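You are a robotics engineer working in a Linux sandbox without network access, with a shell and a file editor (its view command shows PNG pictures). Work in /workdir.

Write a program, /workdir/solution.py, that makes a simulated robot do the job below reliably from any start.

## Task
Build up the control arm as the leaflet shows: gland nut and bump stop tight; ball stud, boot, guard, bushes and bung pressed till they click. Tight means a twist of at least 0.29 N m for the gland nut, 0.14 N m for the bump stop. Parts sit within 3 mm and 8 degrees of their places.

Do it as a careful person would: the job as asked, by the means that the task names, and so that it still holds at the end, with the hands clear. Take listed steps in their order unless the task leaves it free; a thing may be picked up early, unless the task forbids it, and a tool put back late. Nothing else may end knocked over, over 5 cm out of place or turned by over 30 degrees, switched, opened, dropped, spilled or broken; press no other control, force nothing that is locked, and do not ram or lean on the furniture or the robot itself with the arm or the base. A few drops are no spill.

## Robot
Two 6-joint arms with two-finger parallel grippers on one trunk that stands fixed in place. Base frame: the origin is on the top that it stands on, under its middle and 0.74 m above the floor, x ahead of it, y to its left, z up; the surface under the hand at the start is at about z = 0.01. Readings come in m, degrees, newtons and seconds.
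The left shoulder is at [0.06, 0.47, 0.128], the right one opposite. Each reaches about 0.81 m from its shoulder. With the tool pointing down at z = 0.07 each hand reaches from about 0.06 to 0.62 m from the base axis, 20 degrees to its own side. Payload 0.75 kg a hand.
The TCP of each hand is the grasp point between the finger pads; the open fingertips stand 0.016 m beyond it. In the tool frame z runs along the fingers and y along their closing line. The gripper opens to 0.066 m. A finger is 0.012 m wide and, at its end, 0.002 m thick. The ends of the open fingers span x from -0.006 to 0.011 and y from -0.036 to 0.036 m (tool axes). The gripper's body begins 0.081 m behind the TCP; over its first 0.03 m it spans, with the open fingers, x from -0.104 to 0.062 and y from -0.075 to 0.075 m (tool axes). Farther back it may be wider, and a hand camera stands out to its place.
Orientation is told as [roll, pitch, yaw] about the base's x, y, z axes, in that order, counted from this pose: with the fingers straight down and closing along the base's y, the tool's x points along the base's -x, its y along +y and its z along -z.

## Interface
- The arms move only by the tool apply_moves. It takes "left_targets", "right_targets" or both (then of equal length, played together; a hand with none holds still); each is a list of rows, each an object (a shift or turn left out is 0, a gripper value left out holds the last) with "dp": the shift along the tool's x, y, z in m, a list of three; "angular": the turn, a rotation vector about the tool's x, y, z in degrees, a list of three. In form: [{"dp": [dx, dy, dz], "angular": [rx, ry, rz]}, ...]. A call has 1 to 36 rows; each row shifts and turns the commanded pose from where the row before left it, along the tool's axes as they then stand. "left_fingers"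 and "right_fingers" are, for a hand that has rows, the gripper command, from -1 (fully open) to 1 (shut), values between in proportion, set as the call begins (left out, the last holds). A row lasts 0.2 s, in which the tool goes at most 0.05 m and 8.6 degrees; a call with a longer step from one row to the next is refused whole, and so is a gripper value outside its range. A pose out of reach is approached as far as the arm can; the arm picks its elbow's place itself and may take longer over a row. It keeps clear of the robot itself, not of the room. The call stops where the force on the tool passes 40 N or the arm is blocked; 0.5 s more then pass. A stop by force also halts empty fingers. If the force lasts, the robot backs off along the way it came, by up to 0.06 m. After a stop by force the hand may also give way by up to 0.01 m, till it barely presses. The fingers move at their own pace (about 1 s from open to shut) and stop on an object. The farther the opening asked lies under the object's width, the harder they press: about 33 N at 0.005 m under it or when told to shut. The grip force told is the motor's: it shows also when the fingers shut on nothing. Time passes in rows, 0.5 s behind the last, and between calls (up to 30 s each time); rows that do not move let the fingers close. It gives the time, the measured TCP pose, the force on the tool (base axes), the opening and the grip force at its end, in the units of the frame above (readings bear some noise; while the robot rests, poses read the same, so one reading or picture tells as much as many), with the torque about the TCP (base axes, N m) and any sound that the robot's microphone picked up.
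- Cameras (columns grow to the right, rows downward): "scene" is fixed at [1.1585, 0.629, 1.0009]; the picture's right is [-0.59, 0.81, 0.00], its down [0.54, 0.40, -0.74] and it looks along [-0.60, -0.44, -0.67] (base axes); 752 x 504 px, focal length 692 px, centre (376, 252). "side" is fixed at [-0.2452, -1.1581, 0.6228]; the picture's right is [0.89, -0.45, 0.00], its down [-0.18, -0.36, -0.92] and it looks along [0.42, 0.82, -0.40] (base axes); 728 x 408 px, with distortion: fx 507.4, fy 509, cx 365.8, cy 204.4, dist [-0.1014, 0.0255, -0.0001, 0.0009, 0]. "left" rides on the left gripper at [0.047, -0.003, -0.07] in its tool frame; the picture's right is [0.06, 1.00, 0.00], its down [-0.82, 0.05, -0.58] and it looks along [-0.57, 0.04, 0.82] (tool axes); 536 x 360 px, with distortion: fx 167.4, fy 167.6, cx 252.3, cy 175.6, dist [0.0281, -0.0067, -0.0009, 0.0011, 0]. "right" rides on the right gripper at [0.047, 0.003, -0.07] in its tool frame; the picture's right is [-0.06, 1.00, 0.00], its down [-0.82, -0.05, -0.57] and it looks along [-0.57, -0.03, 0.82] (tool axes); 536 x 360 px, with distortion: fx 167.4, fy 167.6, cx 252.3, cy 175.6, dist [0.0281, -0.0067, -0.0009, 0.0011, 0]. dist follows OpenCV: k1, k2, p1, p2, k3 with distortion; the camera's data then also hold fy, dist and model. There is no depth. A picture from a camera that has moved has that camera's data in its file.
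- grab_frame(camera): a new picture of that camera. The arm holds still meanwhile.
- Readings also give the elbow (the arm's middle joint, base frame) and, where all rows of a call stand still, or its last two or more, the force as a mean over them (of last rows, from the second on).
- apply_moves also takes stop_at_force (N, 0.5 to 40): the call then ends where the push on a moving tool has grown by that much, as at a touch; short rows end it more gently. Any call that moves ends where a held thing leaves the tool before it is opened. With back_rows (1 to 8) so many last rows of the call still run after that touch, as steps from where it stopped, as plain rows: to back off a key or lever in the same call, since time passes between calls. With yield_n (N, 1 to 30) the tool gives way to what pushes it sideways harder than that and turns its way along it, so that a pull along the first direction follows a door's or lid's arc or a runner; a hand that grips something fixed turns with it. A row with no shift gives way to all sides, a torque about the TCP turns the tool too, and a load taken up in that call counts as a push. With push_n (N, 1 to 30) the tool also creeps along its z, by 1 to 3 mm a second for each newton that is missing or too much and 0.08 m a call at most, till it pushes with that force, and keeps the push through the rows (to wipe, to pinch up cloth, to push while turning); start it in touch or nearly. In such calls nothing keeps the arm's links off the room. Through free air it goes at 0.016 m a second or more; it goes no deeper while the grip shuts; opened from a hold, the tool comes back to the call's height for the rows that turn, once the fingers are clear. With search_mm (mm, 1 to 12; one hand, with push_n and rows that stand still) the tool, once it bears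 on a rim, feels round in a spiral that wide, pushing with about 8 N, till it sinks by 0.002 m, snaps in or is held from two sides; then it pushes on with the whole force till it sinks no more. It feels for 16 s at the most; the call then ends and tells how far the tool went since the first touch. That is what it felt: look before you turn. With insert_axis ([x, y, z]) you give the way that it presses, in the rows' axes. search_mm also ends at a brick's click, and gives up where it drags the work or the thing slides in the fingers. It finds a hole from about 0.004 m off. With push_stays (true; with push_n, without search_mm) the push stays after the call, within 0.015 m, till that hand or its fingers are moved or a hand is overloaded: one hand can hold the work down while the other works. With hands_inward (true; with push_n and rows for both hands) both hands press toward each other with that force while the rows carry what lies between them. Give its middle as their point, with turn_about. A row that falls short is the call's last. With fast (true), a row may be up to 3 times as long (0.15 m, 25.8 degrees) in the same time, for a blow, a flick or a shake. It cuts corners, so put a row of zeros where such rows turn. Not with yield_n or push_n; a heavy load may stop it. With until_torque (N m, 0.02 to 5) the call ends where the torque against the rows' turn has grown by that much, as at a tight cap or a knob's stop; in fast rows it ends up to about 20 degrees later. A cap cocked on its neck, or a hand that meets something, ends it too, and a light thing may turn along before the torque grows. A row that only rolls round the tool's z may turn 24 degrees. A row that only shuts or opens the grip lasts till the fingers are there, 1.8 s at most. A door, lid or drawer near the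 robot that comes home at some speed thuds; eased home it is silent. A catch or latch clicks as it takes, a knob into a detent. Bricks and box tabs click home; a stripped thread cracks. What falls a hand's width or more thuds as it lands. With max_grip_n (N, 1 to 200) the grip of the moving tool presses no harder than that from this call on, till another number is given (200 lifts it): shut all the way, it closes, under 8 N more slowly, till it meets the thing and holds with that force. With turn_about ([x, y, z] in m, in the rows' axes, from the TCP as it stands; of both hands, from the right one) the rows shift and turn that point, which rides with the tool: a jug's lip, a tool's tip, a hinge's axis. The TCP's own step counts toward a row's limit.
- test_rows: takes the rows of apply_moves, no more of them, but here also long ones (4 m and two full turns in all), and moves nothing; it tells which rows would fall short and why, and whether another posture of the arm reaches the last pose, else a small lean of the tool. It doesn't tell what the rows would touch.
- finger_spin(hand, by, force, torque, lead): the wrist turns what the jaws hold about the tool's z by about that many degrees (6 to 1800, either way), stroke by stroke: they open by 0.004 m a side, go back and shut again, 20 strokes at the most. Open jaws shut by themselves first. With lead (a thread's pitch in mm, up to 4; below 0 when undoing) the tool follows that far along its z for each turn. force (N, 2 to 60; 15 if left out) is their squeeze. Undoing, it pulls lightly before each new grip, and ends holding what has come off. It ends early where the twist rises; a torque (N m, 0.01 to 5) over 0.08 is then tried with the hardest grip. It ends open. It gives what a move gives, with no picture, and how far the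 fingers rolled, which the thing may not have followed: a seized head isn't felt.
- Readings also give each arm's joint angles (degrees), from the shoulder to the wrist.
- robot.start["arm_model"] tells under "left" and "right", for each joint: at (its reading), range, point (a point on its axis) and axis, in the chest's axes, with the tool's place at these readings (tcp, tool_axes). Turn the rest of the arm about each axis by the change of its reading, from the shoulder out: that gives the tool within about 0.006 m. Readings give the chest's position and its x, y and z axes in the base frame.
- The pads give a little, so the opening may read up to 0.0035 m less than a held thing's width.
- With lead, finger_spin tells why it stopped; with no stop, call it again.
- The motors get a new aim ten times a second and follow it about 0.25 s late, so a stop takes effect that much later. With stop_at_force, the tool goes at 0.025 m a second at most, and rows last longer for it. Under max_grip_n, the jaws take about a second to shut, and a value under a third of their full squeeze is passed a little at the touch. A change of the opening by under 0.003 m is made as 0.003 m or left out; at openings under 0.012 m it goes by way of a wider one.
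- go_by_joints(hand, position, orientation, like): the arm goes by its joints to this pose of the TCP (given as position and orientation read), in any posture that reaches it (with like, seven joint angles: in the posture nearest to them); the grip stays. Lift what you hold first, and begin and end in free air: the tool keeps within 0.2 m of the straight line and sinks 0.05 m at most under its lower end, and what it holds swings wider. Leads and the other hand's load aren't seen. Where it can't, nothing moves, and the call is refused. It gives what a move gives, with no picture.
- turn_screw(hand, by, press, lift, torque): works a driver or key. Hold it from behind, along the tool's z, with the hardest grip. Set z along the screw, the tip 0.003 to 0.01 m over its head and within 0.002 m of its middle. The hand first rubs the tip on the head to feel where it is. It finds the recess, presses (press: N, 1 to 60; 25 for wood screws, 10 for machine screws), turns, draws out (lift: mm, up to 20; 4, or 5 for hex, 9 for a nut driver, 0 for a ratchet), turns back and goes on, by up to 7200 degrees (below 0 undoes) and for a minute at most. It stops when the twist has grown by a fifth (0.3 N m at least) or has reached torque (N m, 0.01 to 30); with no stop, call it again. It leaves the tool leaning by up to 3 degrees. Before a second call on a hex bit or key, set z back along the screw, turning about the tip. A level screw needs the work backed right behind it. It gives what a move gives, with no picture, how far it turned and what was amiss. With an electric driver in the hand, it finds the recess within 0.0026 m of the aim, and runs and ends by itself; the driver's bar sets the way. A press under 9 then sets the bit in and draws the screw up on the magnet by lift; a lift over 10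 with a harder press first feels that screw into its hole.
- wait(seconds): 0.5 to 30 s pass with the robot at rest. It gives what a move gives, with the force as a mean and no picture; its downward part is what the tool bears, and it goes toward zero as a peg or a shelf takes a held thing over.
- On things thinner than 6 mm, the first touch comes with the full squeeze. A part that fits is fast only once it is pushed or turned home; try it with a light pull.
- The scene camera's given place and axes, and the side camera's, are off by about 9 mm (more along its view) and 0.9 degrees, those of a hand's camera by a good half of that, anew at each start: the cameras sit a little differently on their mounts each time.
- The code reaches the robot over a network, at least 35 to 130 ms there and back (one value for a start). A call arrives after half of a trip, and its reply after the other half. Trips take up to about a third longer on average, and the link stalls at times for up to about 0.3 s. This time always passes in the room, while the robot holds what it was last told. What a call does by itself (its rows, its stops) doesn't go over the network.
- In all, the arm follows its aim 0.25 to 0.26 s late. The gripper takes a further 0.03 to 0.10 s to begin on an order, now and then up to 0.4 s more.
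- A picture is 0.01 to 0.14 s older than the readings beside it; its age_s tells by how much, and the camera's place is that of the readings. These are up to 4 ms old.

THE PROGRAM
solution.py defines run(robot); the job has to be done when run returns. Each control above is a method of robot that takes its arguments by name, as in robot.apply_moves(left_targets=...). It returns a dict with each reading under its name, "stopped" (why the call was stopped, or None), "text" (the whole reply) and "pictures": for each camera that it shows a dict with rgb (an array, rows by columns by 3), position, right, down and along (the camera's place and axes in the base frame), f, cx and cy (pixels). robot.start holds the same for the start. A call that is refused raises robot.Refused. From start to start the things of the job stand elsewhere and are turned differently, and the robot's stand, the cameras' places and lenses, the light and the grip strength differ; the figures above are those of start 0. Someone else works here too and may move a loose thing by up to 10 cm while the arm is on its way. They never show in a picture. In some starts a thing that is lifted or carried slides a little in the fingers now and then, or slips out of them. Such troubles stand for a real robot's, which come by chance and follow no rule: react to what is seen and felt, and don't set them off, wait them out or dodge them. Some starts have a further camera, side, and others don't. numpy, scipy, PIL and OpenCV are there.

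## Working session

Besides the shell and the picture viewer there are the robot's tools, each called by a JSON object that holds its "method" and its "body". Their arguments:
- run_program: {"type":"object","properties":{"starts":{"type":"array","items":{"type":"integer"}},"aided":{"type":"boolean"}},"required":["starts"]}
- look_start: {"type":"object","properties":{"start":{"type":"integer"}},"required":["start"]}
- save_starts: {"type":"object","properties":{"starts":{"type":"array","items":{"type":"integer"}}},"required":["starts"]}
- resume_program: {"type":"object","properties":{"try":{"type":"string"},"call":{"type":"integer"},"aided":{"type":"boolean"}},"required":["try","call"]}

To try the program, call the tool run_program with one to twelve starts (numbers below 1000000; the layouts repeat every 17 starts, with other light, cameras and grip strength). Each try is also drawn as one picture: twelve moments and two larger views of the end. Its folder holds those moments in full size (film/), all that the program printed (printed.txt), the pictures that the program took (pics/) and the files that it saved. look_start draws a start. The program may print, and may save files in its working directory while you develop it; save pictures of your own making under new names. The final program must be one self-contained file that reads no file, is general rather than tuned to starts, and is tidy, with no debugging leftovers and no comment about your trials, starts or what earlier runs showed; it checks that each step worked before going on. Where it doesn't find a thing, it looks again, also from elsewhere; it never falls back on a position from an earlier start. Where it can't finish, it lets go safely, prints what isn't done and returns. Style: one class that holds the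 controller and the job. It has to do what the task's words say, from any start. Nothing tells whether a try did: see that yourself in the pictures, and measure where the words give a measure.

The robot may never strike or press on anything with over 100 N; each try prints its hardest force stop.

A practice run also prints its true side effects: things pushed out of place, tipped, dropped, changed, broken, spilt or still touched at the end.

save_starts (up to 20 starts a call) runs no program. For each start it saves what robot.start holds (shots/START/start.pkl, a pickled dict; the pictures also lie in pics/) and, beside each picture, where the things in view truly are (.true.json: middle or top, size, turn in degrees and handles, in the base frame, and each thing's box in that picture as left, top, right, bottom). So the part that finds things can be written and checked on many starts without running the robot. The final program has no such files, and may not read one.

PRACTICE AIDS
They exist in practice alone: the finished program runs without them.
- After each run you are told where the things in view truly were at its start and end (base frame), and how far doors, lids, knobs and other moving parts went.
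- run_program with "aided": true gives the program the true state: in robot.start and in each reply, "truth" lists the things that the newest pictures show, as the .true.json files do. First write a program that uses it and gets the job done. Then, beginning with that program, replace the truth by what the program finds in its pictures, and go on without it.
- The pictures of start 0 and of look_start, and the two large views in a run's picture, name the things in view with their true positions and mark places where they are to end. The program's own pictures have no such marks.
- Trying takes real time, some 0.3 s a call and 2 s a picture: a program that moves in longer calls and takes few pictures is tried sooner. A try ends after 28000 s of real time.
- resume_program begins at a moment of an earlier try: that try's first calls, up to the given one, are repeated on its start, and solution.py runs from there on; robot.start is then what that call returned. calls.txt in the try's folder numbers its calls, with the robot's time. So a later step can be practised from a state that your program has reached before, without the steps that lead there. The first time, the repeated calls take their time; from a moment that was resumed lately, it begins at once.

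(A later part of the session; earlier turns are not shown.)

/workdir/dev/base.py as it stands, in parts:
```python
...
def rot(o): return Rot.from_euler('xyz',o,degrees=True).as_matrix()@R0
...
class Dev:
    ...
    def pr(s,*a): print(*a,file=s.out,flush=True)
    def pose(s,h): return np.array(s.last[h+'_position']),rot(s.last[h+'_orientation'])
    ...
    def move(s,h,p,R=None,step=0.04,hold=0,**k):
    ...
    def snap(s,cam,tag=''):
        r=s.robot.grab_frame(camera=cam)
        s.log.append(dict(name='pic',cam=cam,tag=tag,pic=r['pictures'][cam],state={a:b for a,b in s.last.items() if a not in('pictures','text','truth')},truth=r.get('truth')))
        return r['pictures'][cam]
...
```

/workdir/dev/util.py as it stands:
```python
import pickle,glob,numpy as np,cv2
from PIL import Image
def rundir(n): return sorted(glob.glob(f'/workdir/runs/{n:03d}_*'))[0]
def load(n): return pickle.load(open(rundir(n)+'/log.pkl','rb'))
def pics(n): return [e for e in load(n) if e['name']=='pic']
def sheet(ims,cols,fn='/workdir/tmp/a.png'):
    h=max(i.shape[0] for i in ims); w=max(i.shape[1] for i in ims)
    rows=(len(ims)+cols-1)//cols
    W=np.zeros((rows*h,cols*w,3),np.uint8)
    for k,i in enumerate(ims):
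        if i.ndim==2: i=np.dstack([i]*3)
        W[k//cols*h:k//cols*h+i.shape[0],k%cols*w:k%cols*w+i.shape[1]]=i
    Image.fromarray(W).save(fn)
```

{"method": "run_program", "body": {"starts": [0], "aided": true}}

```text
start 0: the program ran to its end; ended at 63 s after 71 calls; force stops 0; side effects: none; picture: runs/003_start0/film.png
truly, at the start (base frame, m): ball cup middle [0.239, 0.285, 0.009], turned 42.0 degrees; bearing ring middle [0.302, 0.24, 0.005], turned -110.0 degrees; bush sleeve middle [0.369, -0.367, 0.024], turned -130.0 degrees; bush sleeve middle [0.27, -0.398, 0.024], turned 164.0 degrees; ball stud middle [0.627, 0.263, 0.047], turned 116.0 degrees; gland nut middle [0.555, 0.162, 0.009], turned 138.0 degrees; joint boot middle [0.552, 0.426, 0.012], turned -136.0 degrees; stud guard middle [0.453, 0.298, 0.033], turned 168.0 degrees; small arm bush middle [0.123, -0.222, 0.022], turned 38.0 degrees; large arm bush middle [0.434, -0.456, 0.022], turned -137.0 degrees; bump stop middle [0.215, -0.48, 0.02], turned 30.0 degrees; drain bung middle [0.328, -0.486, 0.01], turned -18.0 degrees; leaflet middle [0.663, -0.132, 0.133], turned -95.0 degrees
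truly, at the end (base frame, m): ball cup middle [0.239, 0.285, 0.009], turned 42.0 degrees; bearing ring middle [0.302, 0.24, 0.005], turned -110.0 degrees; bush sleeve middle [0.369, -0.367, 0.024], turned -130.0 degrees; bush sleeve middle [0.27, -0.398, 0.024], turned 164.0 degrees; ball stud middle [0.627, 0.263, 0.047], turned 116.0 degrees; gland nut middle [0.555, 0.162, 0.009], turned 138.0 degrees; joint boot middle [0.552, 0.426, 0.012], turned -136.0 degrees; stud guard middle [0.453, 0.298, 0.033], turned 168.0 degrees; small arm bush middle [0.123, -0.222, 0.022], turned 38.0 degrees; large arm bush middle [0.434, -0.456, 0.022], turned -137.0 degrees; bump stop middle [0.215, -0.48, 0.02], turned 30.0 degrees; drain bung middle [0.328, -0.486, 0.01], turned -18.0 degrees; leaflet middle [0.663, -0.132, 0.133], turned -95.0 degrees
```

```bash
cd /workdir; ls runs; tail -n +16 runs/003*/out.txt | sed 's/array//g'; cd dev; python3 -c "
from util import *
sheet([e['pic']['rgb'][::-1,::-1] for e in pics(3)],3)"
```

```text
002_start0
003_start0
right_joint angles: [20.2, -29.6, 0.0, 119.2, 0.3, 90.4, 20.2]
right_elbow: [-0.0299, -0.503, 0.4179]
right joints allow a turn about the tool's z of: [150.0, -190.0]
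chest position: [-0.0003, -0.0001, 0.1279]
chest axes: [[1.0, 0.0, 0.0], [0.0, 1.0, 0.0], [0.0, 0.0, 1.0]] [] 1.61128568649292
(([0.8, 1.1, 0.6]), ([ 0.3,  0.1, -0.1]))
(([-1.3, -1.7,  7.6]), ([-0.1, -0.2, -0. ]))
still (([-1.3, -2.2,  6.9]), ([-0.2, -0.2, -0. ])) 4.3
still (([-1.3, -2.1,  6.7]), ([-0.1, -0.2, -0. ])) 5.2
still (([-1.3, -2.1,  6.5]), ([-0.1, -0.2, -0. ])) 6.0
0 1 (([-1.8, -1.6,  3.8]), ([ 0.2, -0. , -0.1])) [0.3302, 0.0484, 0.1538] [-3.0, 4.3, -1.0] [57.4, 29.9, 0.0, 61.1, -0.1, 89.2, 57.2]
0 1 (([-2.3, -0.8,  3.1]), ([ 0.2, -0. , -0.1])) [0.3317, 0.0492, 0.1531] [-1.7, 3.4, -0.2] [57.2, 29.9, 0.0, 61.0, -0.1, 89.2, 57.1]
0 1 (([-2.2, -0.6,  2.2]), ([ 0.2, -0. , -0.1])) [0.3338, 0.0494, 0.1522] [-2.5, 3.7, -1.0] [57.0, 30.2, 0.0, 60.8, -0.1, 89.2, 56.9]
0 1 (([-1.6, -0.2,  1.6]), ([0.2, 0. , 0. ])) [0.3364, 0.0498, 0.1516] [-2.8, 4.9, -0.6] [56.7, 30.5, 0.0, 60.5, -0.1, 89.2, 56.6]
0 1 (([-2.3, -0.7,  2. ]), ([ 0.2, -0. , -0.1])) [0.3377, 0.0493, 0.152] [-3.4, 3.6, -1.7] [56.6, 30.8, 0.0, 59.8, -0.1, 89.5, 56.5]
0 1 (([-2.4, -0.3,  1.9]), ([0.2, 0. , 0. ])) [0.3396, 0.0497, 0.1519] [-3.0, 4.8, -1.9] [56.4, 30.9, 0.0, 59.7, -0.1, 89.6, 56.3]
0 1 (([-2.1, -0.9,  3. ]), ([ 0.1, -0.1,  0. ])) [0.3419, 0.0491, 0.153] [-2.6, 4.3, -0.8] [56.2, 31.3, 0.0, 58.9, -0.1, 89.9, 56.1]
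0 1 (([-2.2, -0.6,  2.2]), ([ 0.1, -0.1, -0.1])) [0.3438, 0.0494, 0.1522] [-3.3, 3.8, -1.4] [56.0, 31.5, 0.0, 58.6, -0.1, 90.0, 55.9]
0 -1 (([-0. , -0.7,  2.3]), ([ 0.1, -0.1, -0.1])) [0.344, 0.0493, 0.1523] [-0.3, -0.7, 1.1] [56.0, 31.5, 0.0, 58.6, -0.1, 90.0, 55.9]
0 -1 (([ 1.1, -0.2,  0.9]), ([0.3, 0. , 0. ])) [0.3431, 0.0498, 0.1509] [1.1, -2.4, 1.2] [56.1, 31.5, 0.0, 58.9, -0.1, 89.9, 56.1]
0 -1 (([ 1.2, -0.5, -3.3]), ([0.3, 0.4, 0.1])) [0.3412, 0.0495, 0.1467] [2.6, -4.2, 0.4] [56.2, 31.5, 0.0, 59.7, 0.2, 89.3, 56.2]
0 -1 (([ 1.5, -0.1, -5.9]), ([0.5, 0.5, 0.1])) [0.3395, 0.0499, 0.1441] [3.0, -4.6, 1.1] [56.3, 31.4, 0.0, 60.3, 0.2, 89.0, 56.3]
0 -1 (([ 2.1,  0.1, -7.3]), ([0.6, 0.6, 0.1])) [0.3381, 0.0501, 0.1427] [4.0, -4.5, -0.8] [56.4, 31.4, 0.0, 60.7, 0.2, 88.8, 56.5]
0 -1 (([ 1.4, -0.2, -8.3]), ([0.9, 0.7, 0.2])) [0.3354, 0.0498, 0.1417] [4.1, -5.7, 0.8] [56.7, 31.2, 0.0, 61.1, 0.2, 88.8, 56.8]
0 -1 (([ 1.5, -0.4, -8.4]), ([0.9, 0.7, 0.1])) [0.3335, 0.0496, 0.1416] [4.0, -4.9, -0.3] [56.9, 31.1, 0.0, 61.4, 0.2, 88.7, 57.0]
0 -1 (([ 0.9, -0.1, -8.7]), ([0.9, 0.7, 0.1])) [0.3309, 0.0499, 0.1413] [2.5, -5.5, 1.1] [57.1, 30.6, 0.0, 62.2, 0.2, 88.4, 57.2]
1 1 (([ 0. , -0.7, -8.2]), ([0.9, 0.7, 0.1])) [0.33, 0.0513, 0.1418] [3.2, -4.6, 0.5] [57.1, 30.3, 0.0, 62.8, 0.2, 88.1, 57.2]
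1 1 (([-0.4, -1.9, -8.1]), ([0.9, 0.7, 0.1])) [0.3296, 0.0521, 0.1419] [2.7, -5.8, 0.8] [57.1, 30.0, 0.0, 63.1, 0.2, 88.0, 57.2]
1 1 (([-1.6, -2. , -8.6]), ([ 0.9,  0.7, -0. ])) [0.3284, 0.054, 0.1414] [2.8, -4.5, 0.5] [57.1, 29.6, 0.0, 64.0, 0.2, 87.6, 57.1]
1 1 (([-1. , -1.9, -8.3]), ([0.9, 0.7, 0.1])) [0.329, 0.0561, 0.1417] [2.5, -5.4, 0.8] [56.9, 29.2, 0.0, 64.5, 0.2, 87.4, 57.0]
1 1 (([-1.7, -2.5, -7.9]), ([0.9, 0.7, 0.1])) [0.3283, 0.0575, 0.1421] [2.4, -5.4, 1.2] [56.9, 28.9, 0.0, 65.0, 0.1, 87.3, 56.9]
1 1 (([-0.9, -1.5, -8.6]), ([0.9, 0.7, 0.1])) [0.3291, 0.0605, 0.1414] [3.5, -5.5, 0.3] [56.6, 28.4, 0.0, 65.9, 0.1, 86.9, 56.7]
1 1 (([-1.1, -2.5, -8.7]), ([0.8, 0.7, 0.1])) [0.3289, 0.0615, 0.1413] [3.2, -4.7, 0.4] [56.6, 28.1, 0.0, 66.4, 0.1, 86.6, 56.6]
1 1 (([-0.7, -2.2, -7.3]), ([0.8, 0.7, 0.1])) [0.3293, 0.0638, 0.1427] [2.1, -4.6, 0.5] [56.4, 27.6, 0.0, 66.9, 0.1, 86.5, 56.5]
1 -1 (([-0.7, -0.2, -7.2]), ([0.8, 0.7, 0.1])) [0.3293, 0.0638, 0.1428] [0.2, -1.7, -0.9] [56.4, 27.6, 0.0, 66.9, 0.1, 86.5, 56.5]
1 -1 (([ 0. ,  0.7, -5. ]), ([0.5, 0.4, 0.1])) [0.33, 0.0627, 0.145] [-0.9, 2.2, -1.5] [56.4, 27.6, 0.0, 66.5, 0.1, 86.5, 56.5]
1 -1 (([ 0.6,  1.2, -1.8]), ([0.2, 0.2, 0.2])) [0.3306, 0.0612, 0.1482] [-1.4, 2.4, -1.5] [56.4, 27.6, 0.0, 65.9, 0.1, 86.8, 56.6]
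1 -1 (([1.2, 2. , 1.3]), ([-0.1,  0.1,  0.2])) [0.3312, 0.06, 0.1513] [-2.3, 4.3, -1.3] [56.5, 27.6, 0.0, 65.2, 0.1, 87.1, 56.6]
1 -1 (([0.8, 1.9, 2. ]), ([-0.2, -0. ,  0.1])) [0.3308, 0.0579, 0.152] [-2.7, 4.4, -1.9] [56.7, 28.0, 0.0, 64.6, 0.1, 87.3, 56.7]
1 -1 (([0.4, 1.7, 1.4]), ([-0.1, -0. ,  0.1])) [0.3304, 0.0557, 0.1514] [-2.4, 3.8, -1.7] [56.8, 28.3, 0.0, 64.1, 0.1, 87.5, 56.9]
1 -1 (([0.1, 1.4, 1.2]), ([-0.1, -0. ,  0.1])) [0.3301, 0.0534, 0.1512] [-3.0, 3.6, -1.2] [57.0, 28.7, 0.0, 63.5, 0.1, 87.7, 57.1]
1 -1 (([-0.1,  1.3,  2. ]), ([-0.2, -0. ,  0.1])) [0.3299, 0.0513, 0.152] [-2.3, 3.6, -1.1] [57.2, 29.1, 0.0, 62.7, 0.1, 88.0, 57.2]
2 1 (([-0.2,  1.3,  1. ]), ([-0.1, -0. ,  0.1])) [0.3298, 0.0513, 0.153] [-2.2, 3.8, -1.4] [57.2, 29.1, 0.0, 62.5, 0.1, 88.3, 57.2]
2 1 (([-0.1,  1. ,  1.4]), ([-0.1, -0. ,  0.1])) [0.3299, 0.051, 0.1554] [-3.0, 4.0, -1.5] [57.2, 29.2, 0.0, 61.9, 0.1, 88.9, 57.2]
2 1 (([-0.4,  1.4,  0.6]), ([-0. ,  0.1,  0.1])) [0.3296, 0.0514, 0.1566] [-1.6, 3.7, -1.2] [57.2, 29.2, 0.0, 61.7, 0.1, 89.2, 57.2]
2 1 (([-0.4,  0.9,  0.7]), ([-0. ,  0.1,  0.1])) [0.3296, 0.0509, 0.1587] [-2.1, 4.0, -1.4] [57.2, 29.2, 0.0, 61.3, 0.1, 89.5, 57.2]
2 1 (([-0.3,  1.1, -0.7]), ([-0. ,  0.1,  0.1])) [0.3297, 0.0511, 0.1593] [-2.6, 4.2, -1.6] [57.2, 29.2, 0.0, 61.1, 0.1, 89.8, 57.2]
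2 1 (([-0.4,  1.1, -0.7]), ([-0. ,  0.1,  0.1])) [0.3296, 0.0511, 0.1613] [-2.3, 2.8, -1.3] [57.2, 29.2, 0.0, 60.7, 0.1, 90.2, 57.2]
2 1 (([-0.4,  1.2, -1. ]), ([0.1, 0.2, 0.1])) [0.3296, 0.0512, 0.163] [-2.0, 3.7, -0.5] [57.2, 29.3, 0.0, 60.3, 0.1, 90.6, 57.2]
2 1 (([-0.9,  1.4, -0.9]), ([0.1, 0.2, 0.1])) [0.3291, 0.0514, 0.1651] [-2.1, 3.0, -1.6] [57.2, 29.3, 0.0, 59.9, 0.1, 91.1, 57.2]
2 -1 (([-0.4,  1. ,  1.8]), ([-0. ,  0.1,  0.1])) [0.3296, 0.051, 0.1658] [-1.1, 2.7, -0.8] [57.2, 29.3, 0.0, 59.8, 0.1, 91.1, 57.2]
2 -1 (([0.1, 0.1, 3.6]), ([-0.2, -0. ,  0.1])) [0.3301, 0.0501, 0.1656] [1.5, -1.2, 0.7] [57.2, 29.3, 0.0, 59.8, 0.1, 90.8, 57.2]
2 -1 (([0. , 0.2, 3.4]), ([-0.2, -0. ,  0.1])) [0.33, 0.0502, 0.1634] [0.4, -1.6, 1.1] [57.2, 29.3, 0.0, 60.2, 0.1, 90.3, 57.2]
2 -1 (([0.3, 0. , 3.4]), ([-0.2, -0.1,  0.1])) [0.3303, 0.05, 0.1614] [1.4, -1.4, 1.6] [57.2, 29.3, 0.0, 60.6, 0.1, 89.9, 57.2]
2 -1 (([0.3, 0. , 4.1]), ([-0.3, -0.1,  0.1])) [0.3303, 0.05, 0.1601] [0.5, -0.2, 0.4] [57.2, 29.3, 0.0, 60.9, 0.1, 89.6, 57.2]
2 -1 (([ 0.5, -0.3,  4.7]), ([-0.3, -0.1,  0.1])) [0.3305, 0.0497, 0.1587] [0.7, -0.3, 1.7] [57.2, 29.3, 0.0, 61.1, 0.1, 89.3, 57.2]
2 -1 (([ 0.3, -0.2,  4.5]), ([-0.3, -0.1,  0.1])) [0.3303, 0.0498, 0.1565] [0.0, -0.3, 1.2] [57.2, 29.3, 0.0, 61.6, 0.1, 88.9, 57.2]
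2 -1 (([0.3, 0. , 3.9]), ([-0.3, -0.1,  0.1])) [0.3303, 0.05, 0.1539] [0.7, -1.0, 1.0] [57.2, 29.3, 0.0, 62.0, 0.1, 88.4, 57.2]
40.22932243347168
[0.33, 0.05, 0.2] [0, 0, 0] (([ 0. , -0.2,  1.9]), ([-0.2, -0.1, -0. ]))
[0.36, -0.05, 0.2] [0, 20, 0] (([-21.6,  71.2,   0.3]), ([  0.4, -14.1,  -0.1]))
[0.38, 0.05, 0.12] [0, 0, 0] (([-4.1, 69.8, -0.6]), ([  0.6, -13.1,  -0.1]))
[0.38, 0.06, 0.08] [0, 0, 0] (([ 6.9, 69.4, 13.8]), ([ -0.7, -14.4,   0.1]))
[0.38, -0.02, 0.09] [0, 0, 0] (([ 3. , 73.2, 10.2]), ([ -0.1, -14.1,  -0.1]))
[0.35, 0.02, 0.1] [0, 0, -90] (([ 4.3, 71.1, -7.5]), ([  0.9, -13.7,   0.4]))
[0.35, -0.08, 0.12] [0, 0, -90] (([-0.4, 72.7, -0.4]), ([  0.1, -14.2,  -0.3]))
[0.36, -0.1, 0.09] [0, 0, -60] (([ 4.1, 70.4,  4. ]), ([  0.1, -14.1,  -0.4]))
[0.3, 0.03, 0.09] [0, -40, -30] (([  8.1,  68.9, -15.2]), ([  0.4, -13.8,   0.4]))
57.25683283805847
```

View /workdir/tmp/a.png

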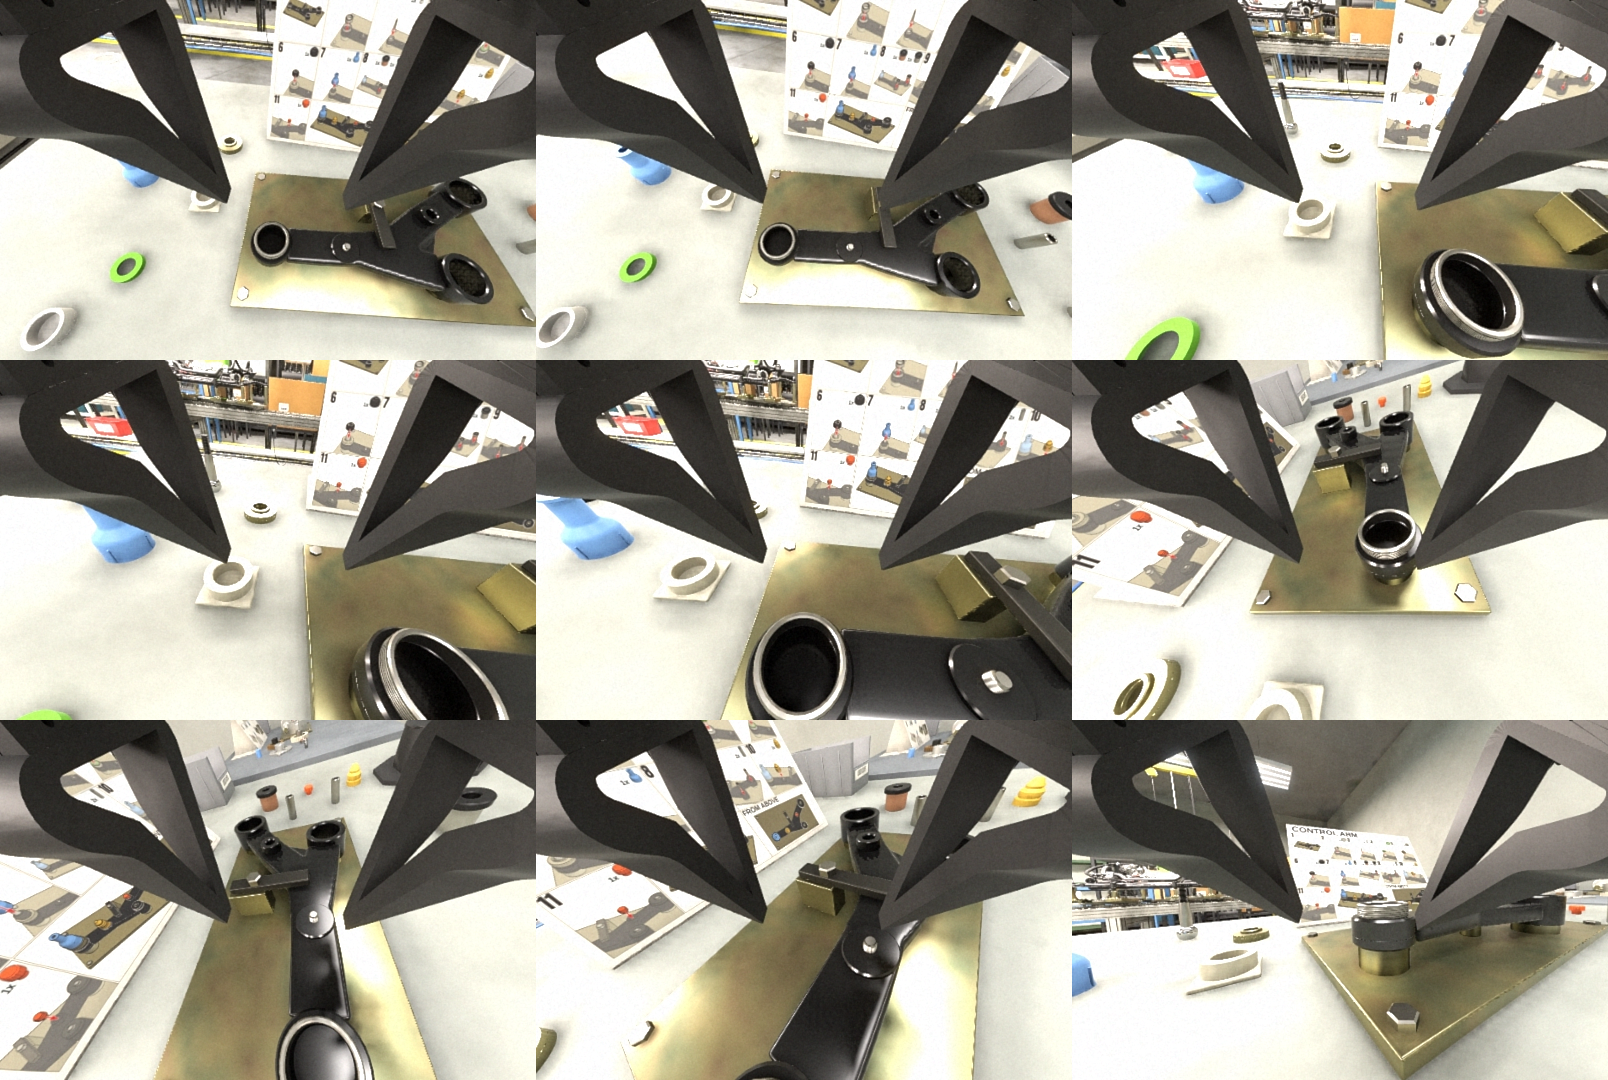

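```bash
cd /workdir/dev; python3 -c "
from util import *
L=load(3)
idx=[i for i,e in enumerate(L) if e['name']=='pic']
e=L[idx[1]-1]
print(e['reply']['text']); print(e['reply'].keys()); print(e['args'])
print(L[idx[1]]['truth'][:2])
print(len(e['reply'].get('truth',[])))
P=pics(3)
sheet([cv2.resize(P[8]['pic']['rgb'][::-1,::-1][130:360,200:536],None,fx=3,fy=3,interpolation=cv2.INTER_CUBIC),cv2.resize(P[5]['pic']['rgb'][::-1,::-1][30:260,200:400],None,fx=3,fy=3,interpolation=cv2.INTER_CUBIC)],2)
"
```

```text
clock: 49.5
left_position: [0.3384, 0.0212, 0.2003]
left_orientation: [0.4, 5.9, 0.0]
left_ft_force: [-1.7, 2.5, -0.4]
left_ft_torque: [0.02, -0.03, 0.03]
left_gripper_width: 0.0659
left_grasp_force: 0.0
left_joint angles: [56.4, 49.1, 0.0, 17.4, 5.3, 117.1, 58.6]
left_elbow: [0.207, 0.2489, 0.2789]
left hand out of reach, approached as far as the arm can: row 1 (row 1: the arm is stretched; short by 0.005 m and 1.0 degrees)
right_position: [0.2491, -0.3997, 0.2195]
right_orientation: [0.4, 0.0, -0.1]
right_ft_force: [-0.5, 0.0, 0.5]
right_ft_torque: [-0.02, -0.01, -0.01]
right_gripper_width: 0.0659
right_grasp_force: 0.0
right_joint angles: [20.0, -30.1, 0.0, 119.7, 0.4, 90.3, 20.1]
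right_elbow: [-0.0329, -0.5039, 0.4178]
left joints allow a turn about the tool's z of: [230.0, -110.0]
chest position: [-0.0003, -0.0001, 0.1279]
chest axes: [[1.0, 0.0, 0.0], [0.0, 1.0, 0.0], [0.0, 0.0, 1.0]]
dict_keys(['stopped', 'text', 'clock', 'left_position', 'left_orientation', 'left_ft_force', 'left_ft_torque', 'left_gripper_width', 'left_grasp_force', 'left_joint angles', 'left_elbow', 'left hand out of reach, approached as far as the arm can', 'right_position', 'right_orientation', 'right_ft_force', 'right_ft_torque', 'right_gripper_width', 'right_grasp_force', 'right_joint angles', 'right_elbow', "left joints allow a turn about the tool's z of", 'chest position', 'chest axes', 'truth'])
{'left_targets': [{'dp': [-0.00999999999999999, -0.03333333333333333, 0.0], 'angular': [0.0, 6.666666666666667, 0.0]}, {'dp': [-0.009932383577419419, -0.03333333333333333, -0.001160929141252301], 'angular': [0.0, 6.666666666666667, 0.0]}, {'dp': [-0.00973044870579823, -0.03333333333333333, -0.0023061587074244], 'angular': [0.0, 6.666666666666667, 0.0]}]}
[{'name': 'ball cup', 'centre': [0.239, 0.285, 0.009], 'size': [0.036, 0.036, 0.017], 'yaw': 42.0, 'tilt': 0, 'foot_top_z': [0.0, 0.017]}, {'name': 'bearing ring', 'centre': [0.302, 0.24, 0.005], 'size': [0.036, 0.036, 0.009], 'yaw': -110.0, 'tilt': 0, 'foot_top_z': [0.0, 0.009]}]
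13
```

```bash
cd /workdir/dev; cat >> util.py <<'EOF'
def Kof(p): return np.array([[p['f'],0,p['cx']],[0,p.get('fy',p['f']),p['cy']],[0,0,1.]]),np.array(p.get('dist',np.zeros(5)),float)
def Rof(p):
    R=np.stack([p['right'],p['down'],p['along']],1); u,_,v=np.linalg.svd(R); return u@v
def ray(p,uv):
    K,D=Kof(p); n=cv2.undistortPoints(np.array(uv,float).reshape(-1,1,2),K,D).reshape(-1,2)
    return np.c_[n,np.ones(len(n))]@Rof(p).T
def back(p,uv,z):
    r=ray(p,uv); return p['position']+r*((z-p['position'][2])/r[:,2])[:,None]
def start(s): return pickle.load(open(f'/workdir/shots/{s}/start.pkl','rb'))
np.set_printoptions(precision=4,suppress=True,linewidth=170)
EOF
python3 -c "
from util import *
p=start(0)['pictures']['scene']
print(back(p,[(288,195), (426,267), (361,328), (212,243)],0.008))
print(back(p,[(390,260),(307,209),(241,225),(351,238),(277,224)],0.055))
print(back(p,[(416,328),(456,192),(640,295),(285,135)],0.0))
"
cat >> base.py <<'EOF'
SH={'left':np.array([0.06,0.47,0.128]),'right':np.array([0.06,-0.47,0.128])}
def stretch(h,p,R): return np.linalg.norm(p-R[:,2]*0.2-SH[h])
def view(target,dist,yaw,elev,off=15):
    """tool pose with the camera at dist from target, looking along yaw, elev degrees down; target off degrees above the picture centre"""
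    R=rot([0,0,yaw])@Rot.from_euler('y',-(90-elev-35+off),degrees=True).as_matrix()
    d=np.array([np.cos(np.radians(yaw))*np.cos(np.radians(elev)),np.sin(np.radians(yaw))*np.cos(np.radians(elev)),-np.sin(np.radians(elev))])
    return np.array(target)-d*dist-R@np.array([0.047,0,-0.07]),R
EOF
```

```text
[[ 0.2381 -0.2992  0.008 ]
 [ 0.2528  0.096   0.008 ]
 [ 0.4671  0.0883  0.008 ]
 [ 0.4626 -0.3189  0.008 ]]
[[ 0.3211  0.0518  0.055 ]
 [ 0.2947 -0.1886  0.055 ]
 [ 0.4187 -0.2665  0.055 ]
 [ 0.3142 -0.0524  0.055 ]
 [ 0.3712 -0.2071  0.055 ]]
[[ 0.3993  0.1691  0.    ]
 [-0.0136  0.0077  0.    ]
 [ 0.0601  0.4839  0.    ]
 [ 0.0407 -0.4855  0.    ]]
```

```bash
cd /workdir/dev; cat > e2.py <<'EOF'
def exp(d):
    def go(h,p,R,via=0.14):
        if stretch(h,p,R)>0.595: d.pr('far',h,p); return False
        p0,Ra=d.cmd[h]
        way=[]
        if via and p0[2]<via: way.append((np.r_[p0[:2],via],Ra))
        if via and p[2]<via: way.append((np.r_[p[:2],via],R))
        for q,Q in way+[(p,R)]:
            q=q.copy()
            while stretch(h,q,Q)>0.597:
                u=SH[h]-q; u[2]=0; q+=u/np.linalg.norm(u)*0.003
            r=d.move(h,q,Q)
            if 'out of reach' in r['text'] or r['stopped']:
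                d.pr('short',[l for l in r['text'].split('\n') if 'reach' in l]); d.cmd[h]=d.pose(h)
        return True
    T=d.robot.start['truth']
    d.move('right',[0.3,-0.5,0.22],rot([0,0,0]))
    d.move('left',[0.3,0.5,0.22],rot([0,0,0]))
    d.snap('scene'); d.snap('side'); d.snap('left','survey'); d.snap('right','survey')
    F={'left':[(0.321,0.052),(0.318,-0.05)],'right':[(0.295,-0.189),(0.419,-0.266),(0.371,-0.207),(0.318,-0.05)]}
    for h in ('left','right'):
        sg=-1 if h=='left' else 1
        for yaw,el,di in [(0,70,0.28),(50,60,0.3),(90,60,0.28),(0,85,0.2)]:
            if go(h,*view([0.33,-0.1-sg*0.1,0.02],di,sg*yaw,el)): d.snap(h,'fix')
        for f in F[h]:
            for yaw,el,di in [(0,75,0.13),(60,65,0.14),(30,35,0.15),(100,50,0.16)]:
                if go(h,*view([f[0],f[1],0.055],di,sg*yaw,el),via=0.11): d.snap(h,'fix')
        for t in T:
            c=np.array(t['centre'])
            if t['name']=='leaflet' or (c[1]>0)!=(h=='left'): continue
            az=np.degrees(np.arctan2(*(c-SH[h])[1::-1]))
            top=c.copy(); top[2]*=2
            if go(h,*view(top,0.12,az,70)): d.snap(h,t['name'])
            if np.linalg.norm((c-SH[h])[:2])<0.3: az+=-50*np.sign(az+1e-6) if h=='right' else 0
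            if go(h,*view(c,0.13,az,28)): d.snap(h,t['name'])
        go(h,np.array([0.3,-sg*0.5,0.22]),rot([0,0,0]))
EOF
cat base.py e2.py > ../solution.py
```

```text
(no output)
```

{"method": "run_program", "body": {"starts": [0,17], "aided": true}}

```text
start 0: the program ran to its end; ended at 198 s after 169 calls; force stops 0; side effects: none; picture: runs/004_start0/film.png
truly, at the start (base frame, m): ball cup middle [0.239, 0.285, 0.009], turned 42.0 degrees; bearing ring middle [0.302, 0.24, 0.005], turned -110.0 degrees; bush sleeve middle [0.369, -0.367, 0.024], turned -130.0 degrees; bush sleeve middle [0.27, -0.398, 0.024], turned 164.0 degrees; ball stud middle [0.627, 0.263, 0.047], turned 116.0 degrees; gland nut middle [0.555, 0.162, 0.009], turned 138.0 degrees; joint boot middle [0.552, 0.426, 0.012], turned -136.0 degrees; stud guard middle [0.453, 0.298, 0.033], turned 168.0 degrees; small arm bush middle [0.123, -0.222, 0.022], turned 38.0 degrees; large arm bush middle [0.434, -0.456, 0.022], turned -137.0 degrees; bump stop middle [0.215, -0.48, 0.02], turned 30.0 degrees; drain bung middle [0.328, -0.486, 0.01], turned -18.0 degrees; leaflet middle [0.663, -0.132, 0.133], turned -95.0 degrees
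truly, at the end (base frame, m): ball cup middle [0.325, 0.324, 0.009], turned 30.0 degrees; bearing ring middle [0.302, 0.24, 0.005], turned -110.0 degrees; bush sleeve middle [0.369, -0.367, 0.024], turned -130.0 degrees; bush sleeve middle [0.27, -0.398, 0.024], turned 164.0 degrees; ball stud middle [0.627, 0.263, 0.047], turned 116.0 degrees; gland nut middle [0.555, 0.162, 0.009], turned 138.0 degrees; joint boot middle [0.552, 0.426, 0.012], turned -136.0 degrees; stud guard middle [0.453, 0.298, 0.033], turned 168.0 degrees; small arm bush middle [0.123, -0.222, 0.022], turned 38.0 degrees; large arm bush middle [0.434, -0.456, 0.022], turned -137.0 degrees; bump stop middle [0.215, -0.48, 0.02], turned 30.0 degrees; drain bung middle [0.328, -0.486, 0.01], turned -18.0 degrees

start 17: the program ran to its end; ended at 192 s after 169 calls; force stops 0; side effects: none; picture: runs/004_start17/film.png
truly, at the start (base frame, m): ball cup middle [0.239, 0.285, 0.009], turned 42.0 degrees; bearing ring middle [0.302, 0.24, 0.005], turned -110.0 degrees; bush sleeve middle [0.369, -0.367, 0.024], turned -130.0 degrees; bush sleeve middle [0.27, -0.398, 0.024], turned 164.0 degrees; ball stud middle [0.627, 0.263, 0.047], turned 116.0 degrees; gland nut middle [0.555, 0.162, 0.009], turned 138.0 degrees; joint boot middle [0.552, 0.426, 0.012], turned -136.0 degrees; stud guard middle [0.453, 0.298, 0.033], turned 168.0 degrees; small arm bush middle [0.123, -0.222, 0.022], turned 38.0 degrees; large arm bush middle [0.434, -0.456, 0.022], turned -137.0 degrees; bump stop middle [0.215, -0.48, 0.02], turned 30.0 degrees; drain bung middle [0.328, -0.487, 0.01], turned -18.0 degrees; leaflet middle [0.663, -0.132, 0.133], turned -95.0 degrees
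truly, at the end (base frame, m): ball cup middle [0.239, 0.285, 0.009], turned 42.0 degrees; bearing ring middle [0.302, 0.24, 0.005], turned -110.0 degrees; bush sleeve middle [0.369, -0.367, 0.024], turned -130.0 degrees; bush sleeve middle [0.27, -0.398, 0.024], turned 164.0 degrees; ball stud middle [0.627, 0.263, 0.047], turned 116.0 degrees; gland nut middle [0.555, 0.162, 0.009], turned 138.0 degrees; joint boot middle [0.552, 0.426, 0.012], turned -136.0 degrees; stud guard middle [0.453, 0.298, 0.033], turned 168.0 degrees; small arm bush middle [0.123, -0.222, 0.022], turned 38.0 degrees; large arm bush middle [0.434, -0.456, 0.022], turned -137.0 degrees; bump stop middle [0.215, -0.48, 0.02], turned 30.0 degrees; drain bung middle [0.328, -0.487, 0.01], turned -18.0 degrees
```

```bash
cd /workdir; ls runs; cat runs/004*/out.txt; cd dev; python3 -c "
from util import *
P=[e for e in pics(4) if e['tag'] not in ('','fix','survey')]
print([e['tag'] for e in P])
sheet([cv2.resize(e['pic']['rgb'][::-1,::-1][150:310,205:365],None,fx=2,fy=2,interpolation=cv2.INTER_CUBIC) for e in P],5)"
```

```text
002_start0
003_start0
004_start0
004_start17
far left [0.33985003 0.         0.13945964]
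far left [ 0.32507377 -0.05        0.10674041]
far left [0.6325963  0.26095691 0.13676311]
far left [0.56005833 0.1588526  0.06076311]
short ["right hand out of reach, approached as far as the arm can: row 2 (row 2: the arm would meet the robot's body; short by 0.039 m and 0.0 degrees)"]
far left [0.33985003 0.         0.13945964]
far left [ 0.32507377 -0.05        0.10674041]
far left [0.6325963  0.26095691 0.13676311]
far left [0.56005833 0.1588526  0.06076311]
short ["right hand out of reach, approached as far as the arm can: row 2 (row 2: the arm would meet the robot's body; short by 0.036 m and 0.0 degrees)"]
['ball cup', 'ball cup', 'bearing ring', 'bearing ring', 'ball stud', 'gland nut', 'joint boot', 'joint boot', 'stud guard', 'stud guard', 'bush sleeve', 'bush sleeve', 'bush sleeve', 'bush sleeve', 'small arm bush', 'small arm bush', 'large arm bush', 'large arm bush', 'bump stop', 'bump stop', 'drain bung', 'drain bung']
```

View /workdir/tmp/a.png

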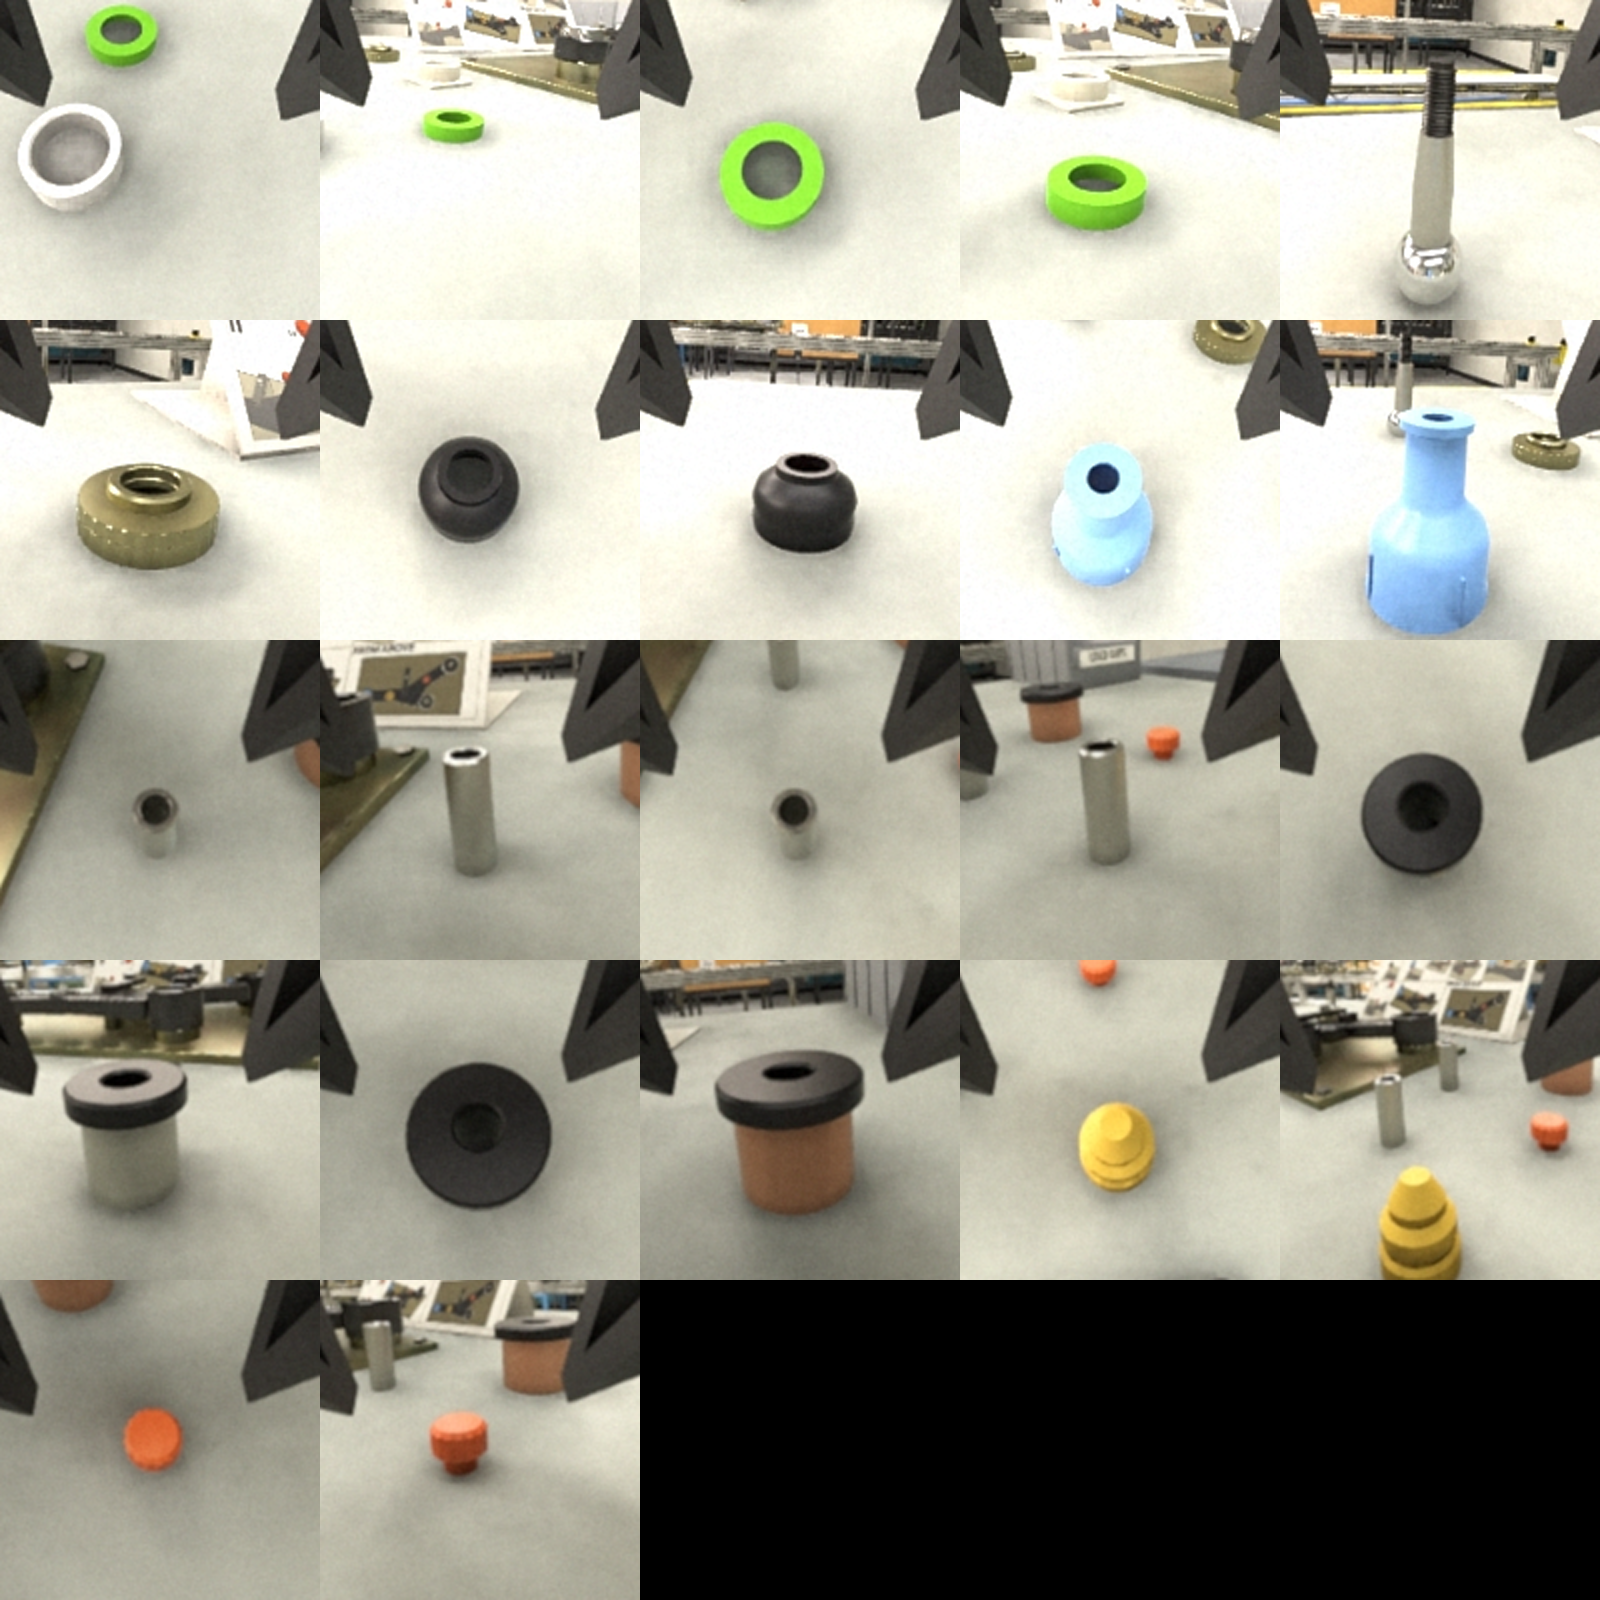

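```bash
cd /workdir/dev; sed -i "s|^def rundir.*|def rundir(n): return sorted(glob.glob(f'/workdir/runs/{n:03d}_*'))[0] if isinstance(n,int) else f'/workdir/runs/{n[0]:03d}_start{n[1]}'|" util.py; python3 -c "
from util import *
P=[e for e in pics((4,17)) if e['tag'] in ('fix',)]
print(len(P),[e['cam'][0] for e in P])
sheet([e['pic']['rgb'][::-1,::-1][100:,40:500] for e in [P[i] for i in (0,3,4,6,10,13,14,16,18,20,22,24,26,28,29)]],3)"
```

```text
30 ['l', 'l', 'l', 'l', 'l', 'l', 'l', 'l', 'l', 'l', 'r', 'r', 'r', 'r', 'r', 'r', 'r', 'r', 'r', 'r', 'r', 'r', 'r', 'r', 'r', 'r', 'r', 'r', 'r', 'r']
```

View /workdir/tmp/a.png

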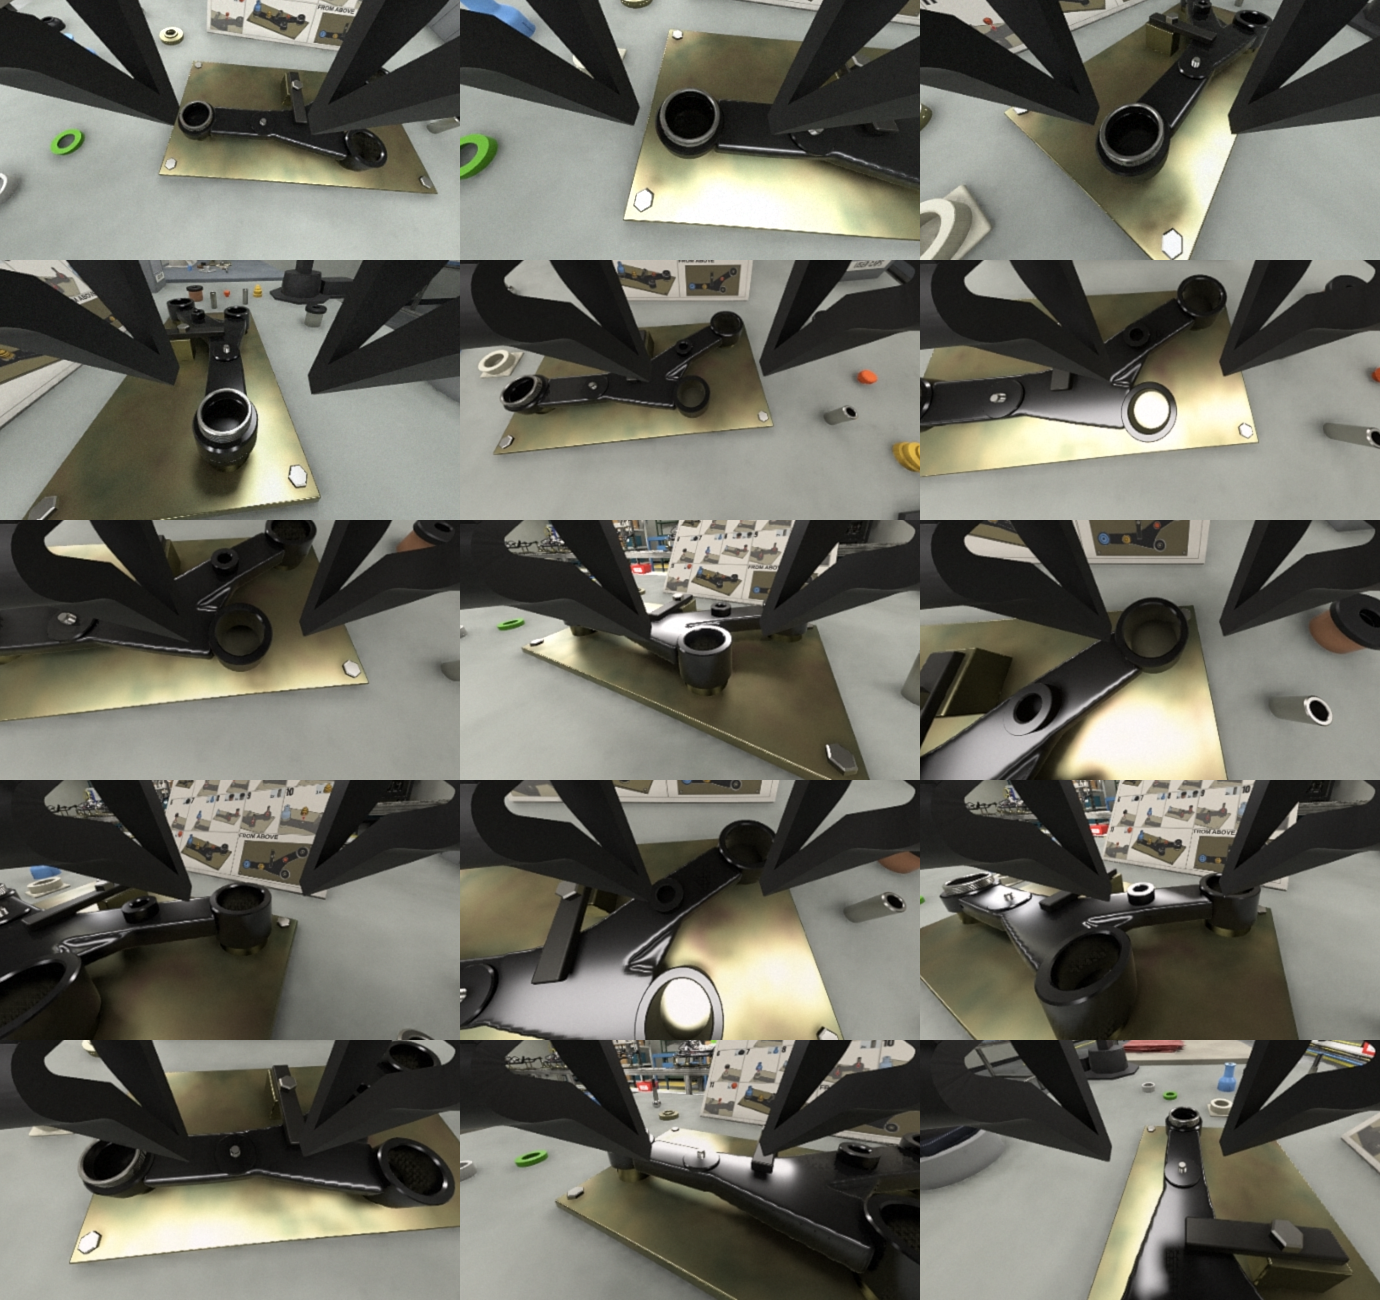

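```bash
cd /workdir/dev; python3 -c "
from util import *
P3=pics(3); P=[e for e in pics((4,17)) if e['tag'] in ('fix',)]
def c(e,x,y,w=200,h=160,g=0.7): return (255*(cv2.resize(e['pic']['rgb'][::-1,::-1][y:y+h,x:x+w],None,fx=3.5,fy=3.5,interpolation=cv2.INTER_CUBIC)/255.)**g).astype(np.uint8)
sheet([c(P3[8],230,150),c(P3[6],200,80),c(P[16],190,140),c(P[24],170,140)],2)"
```

```text
(no output)
```

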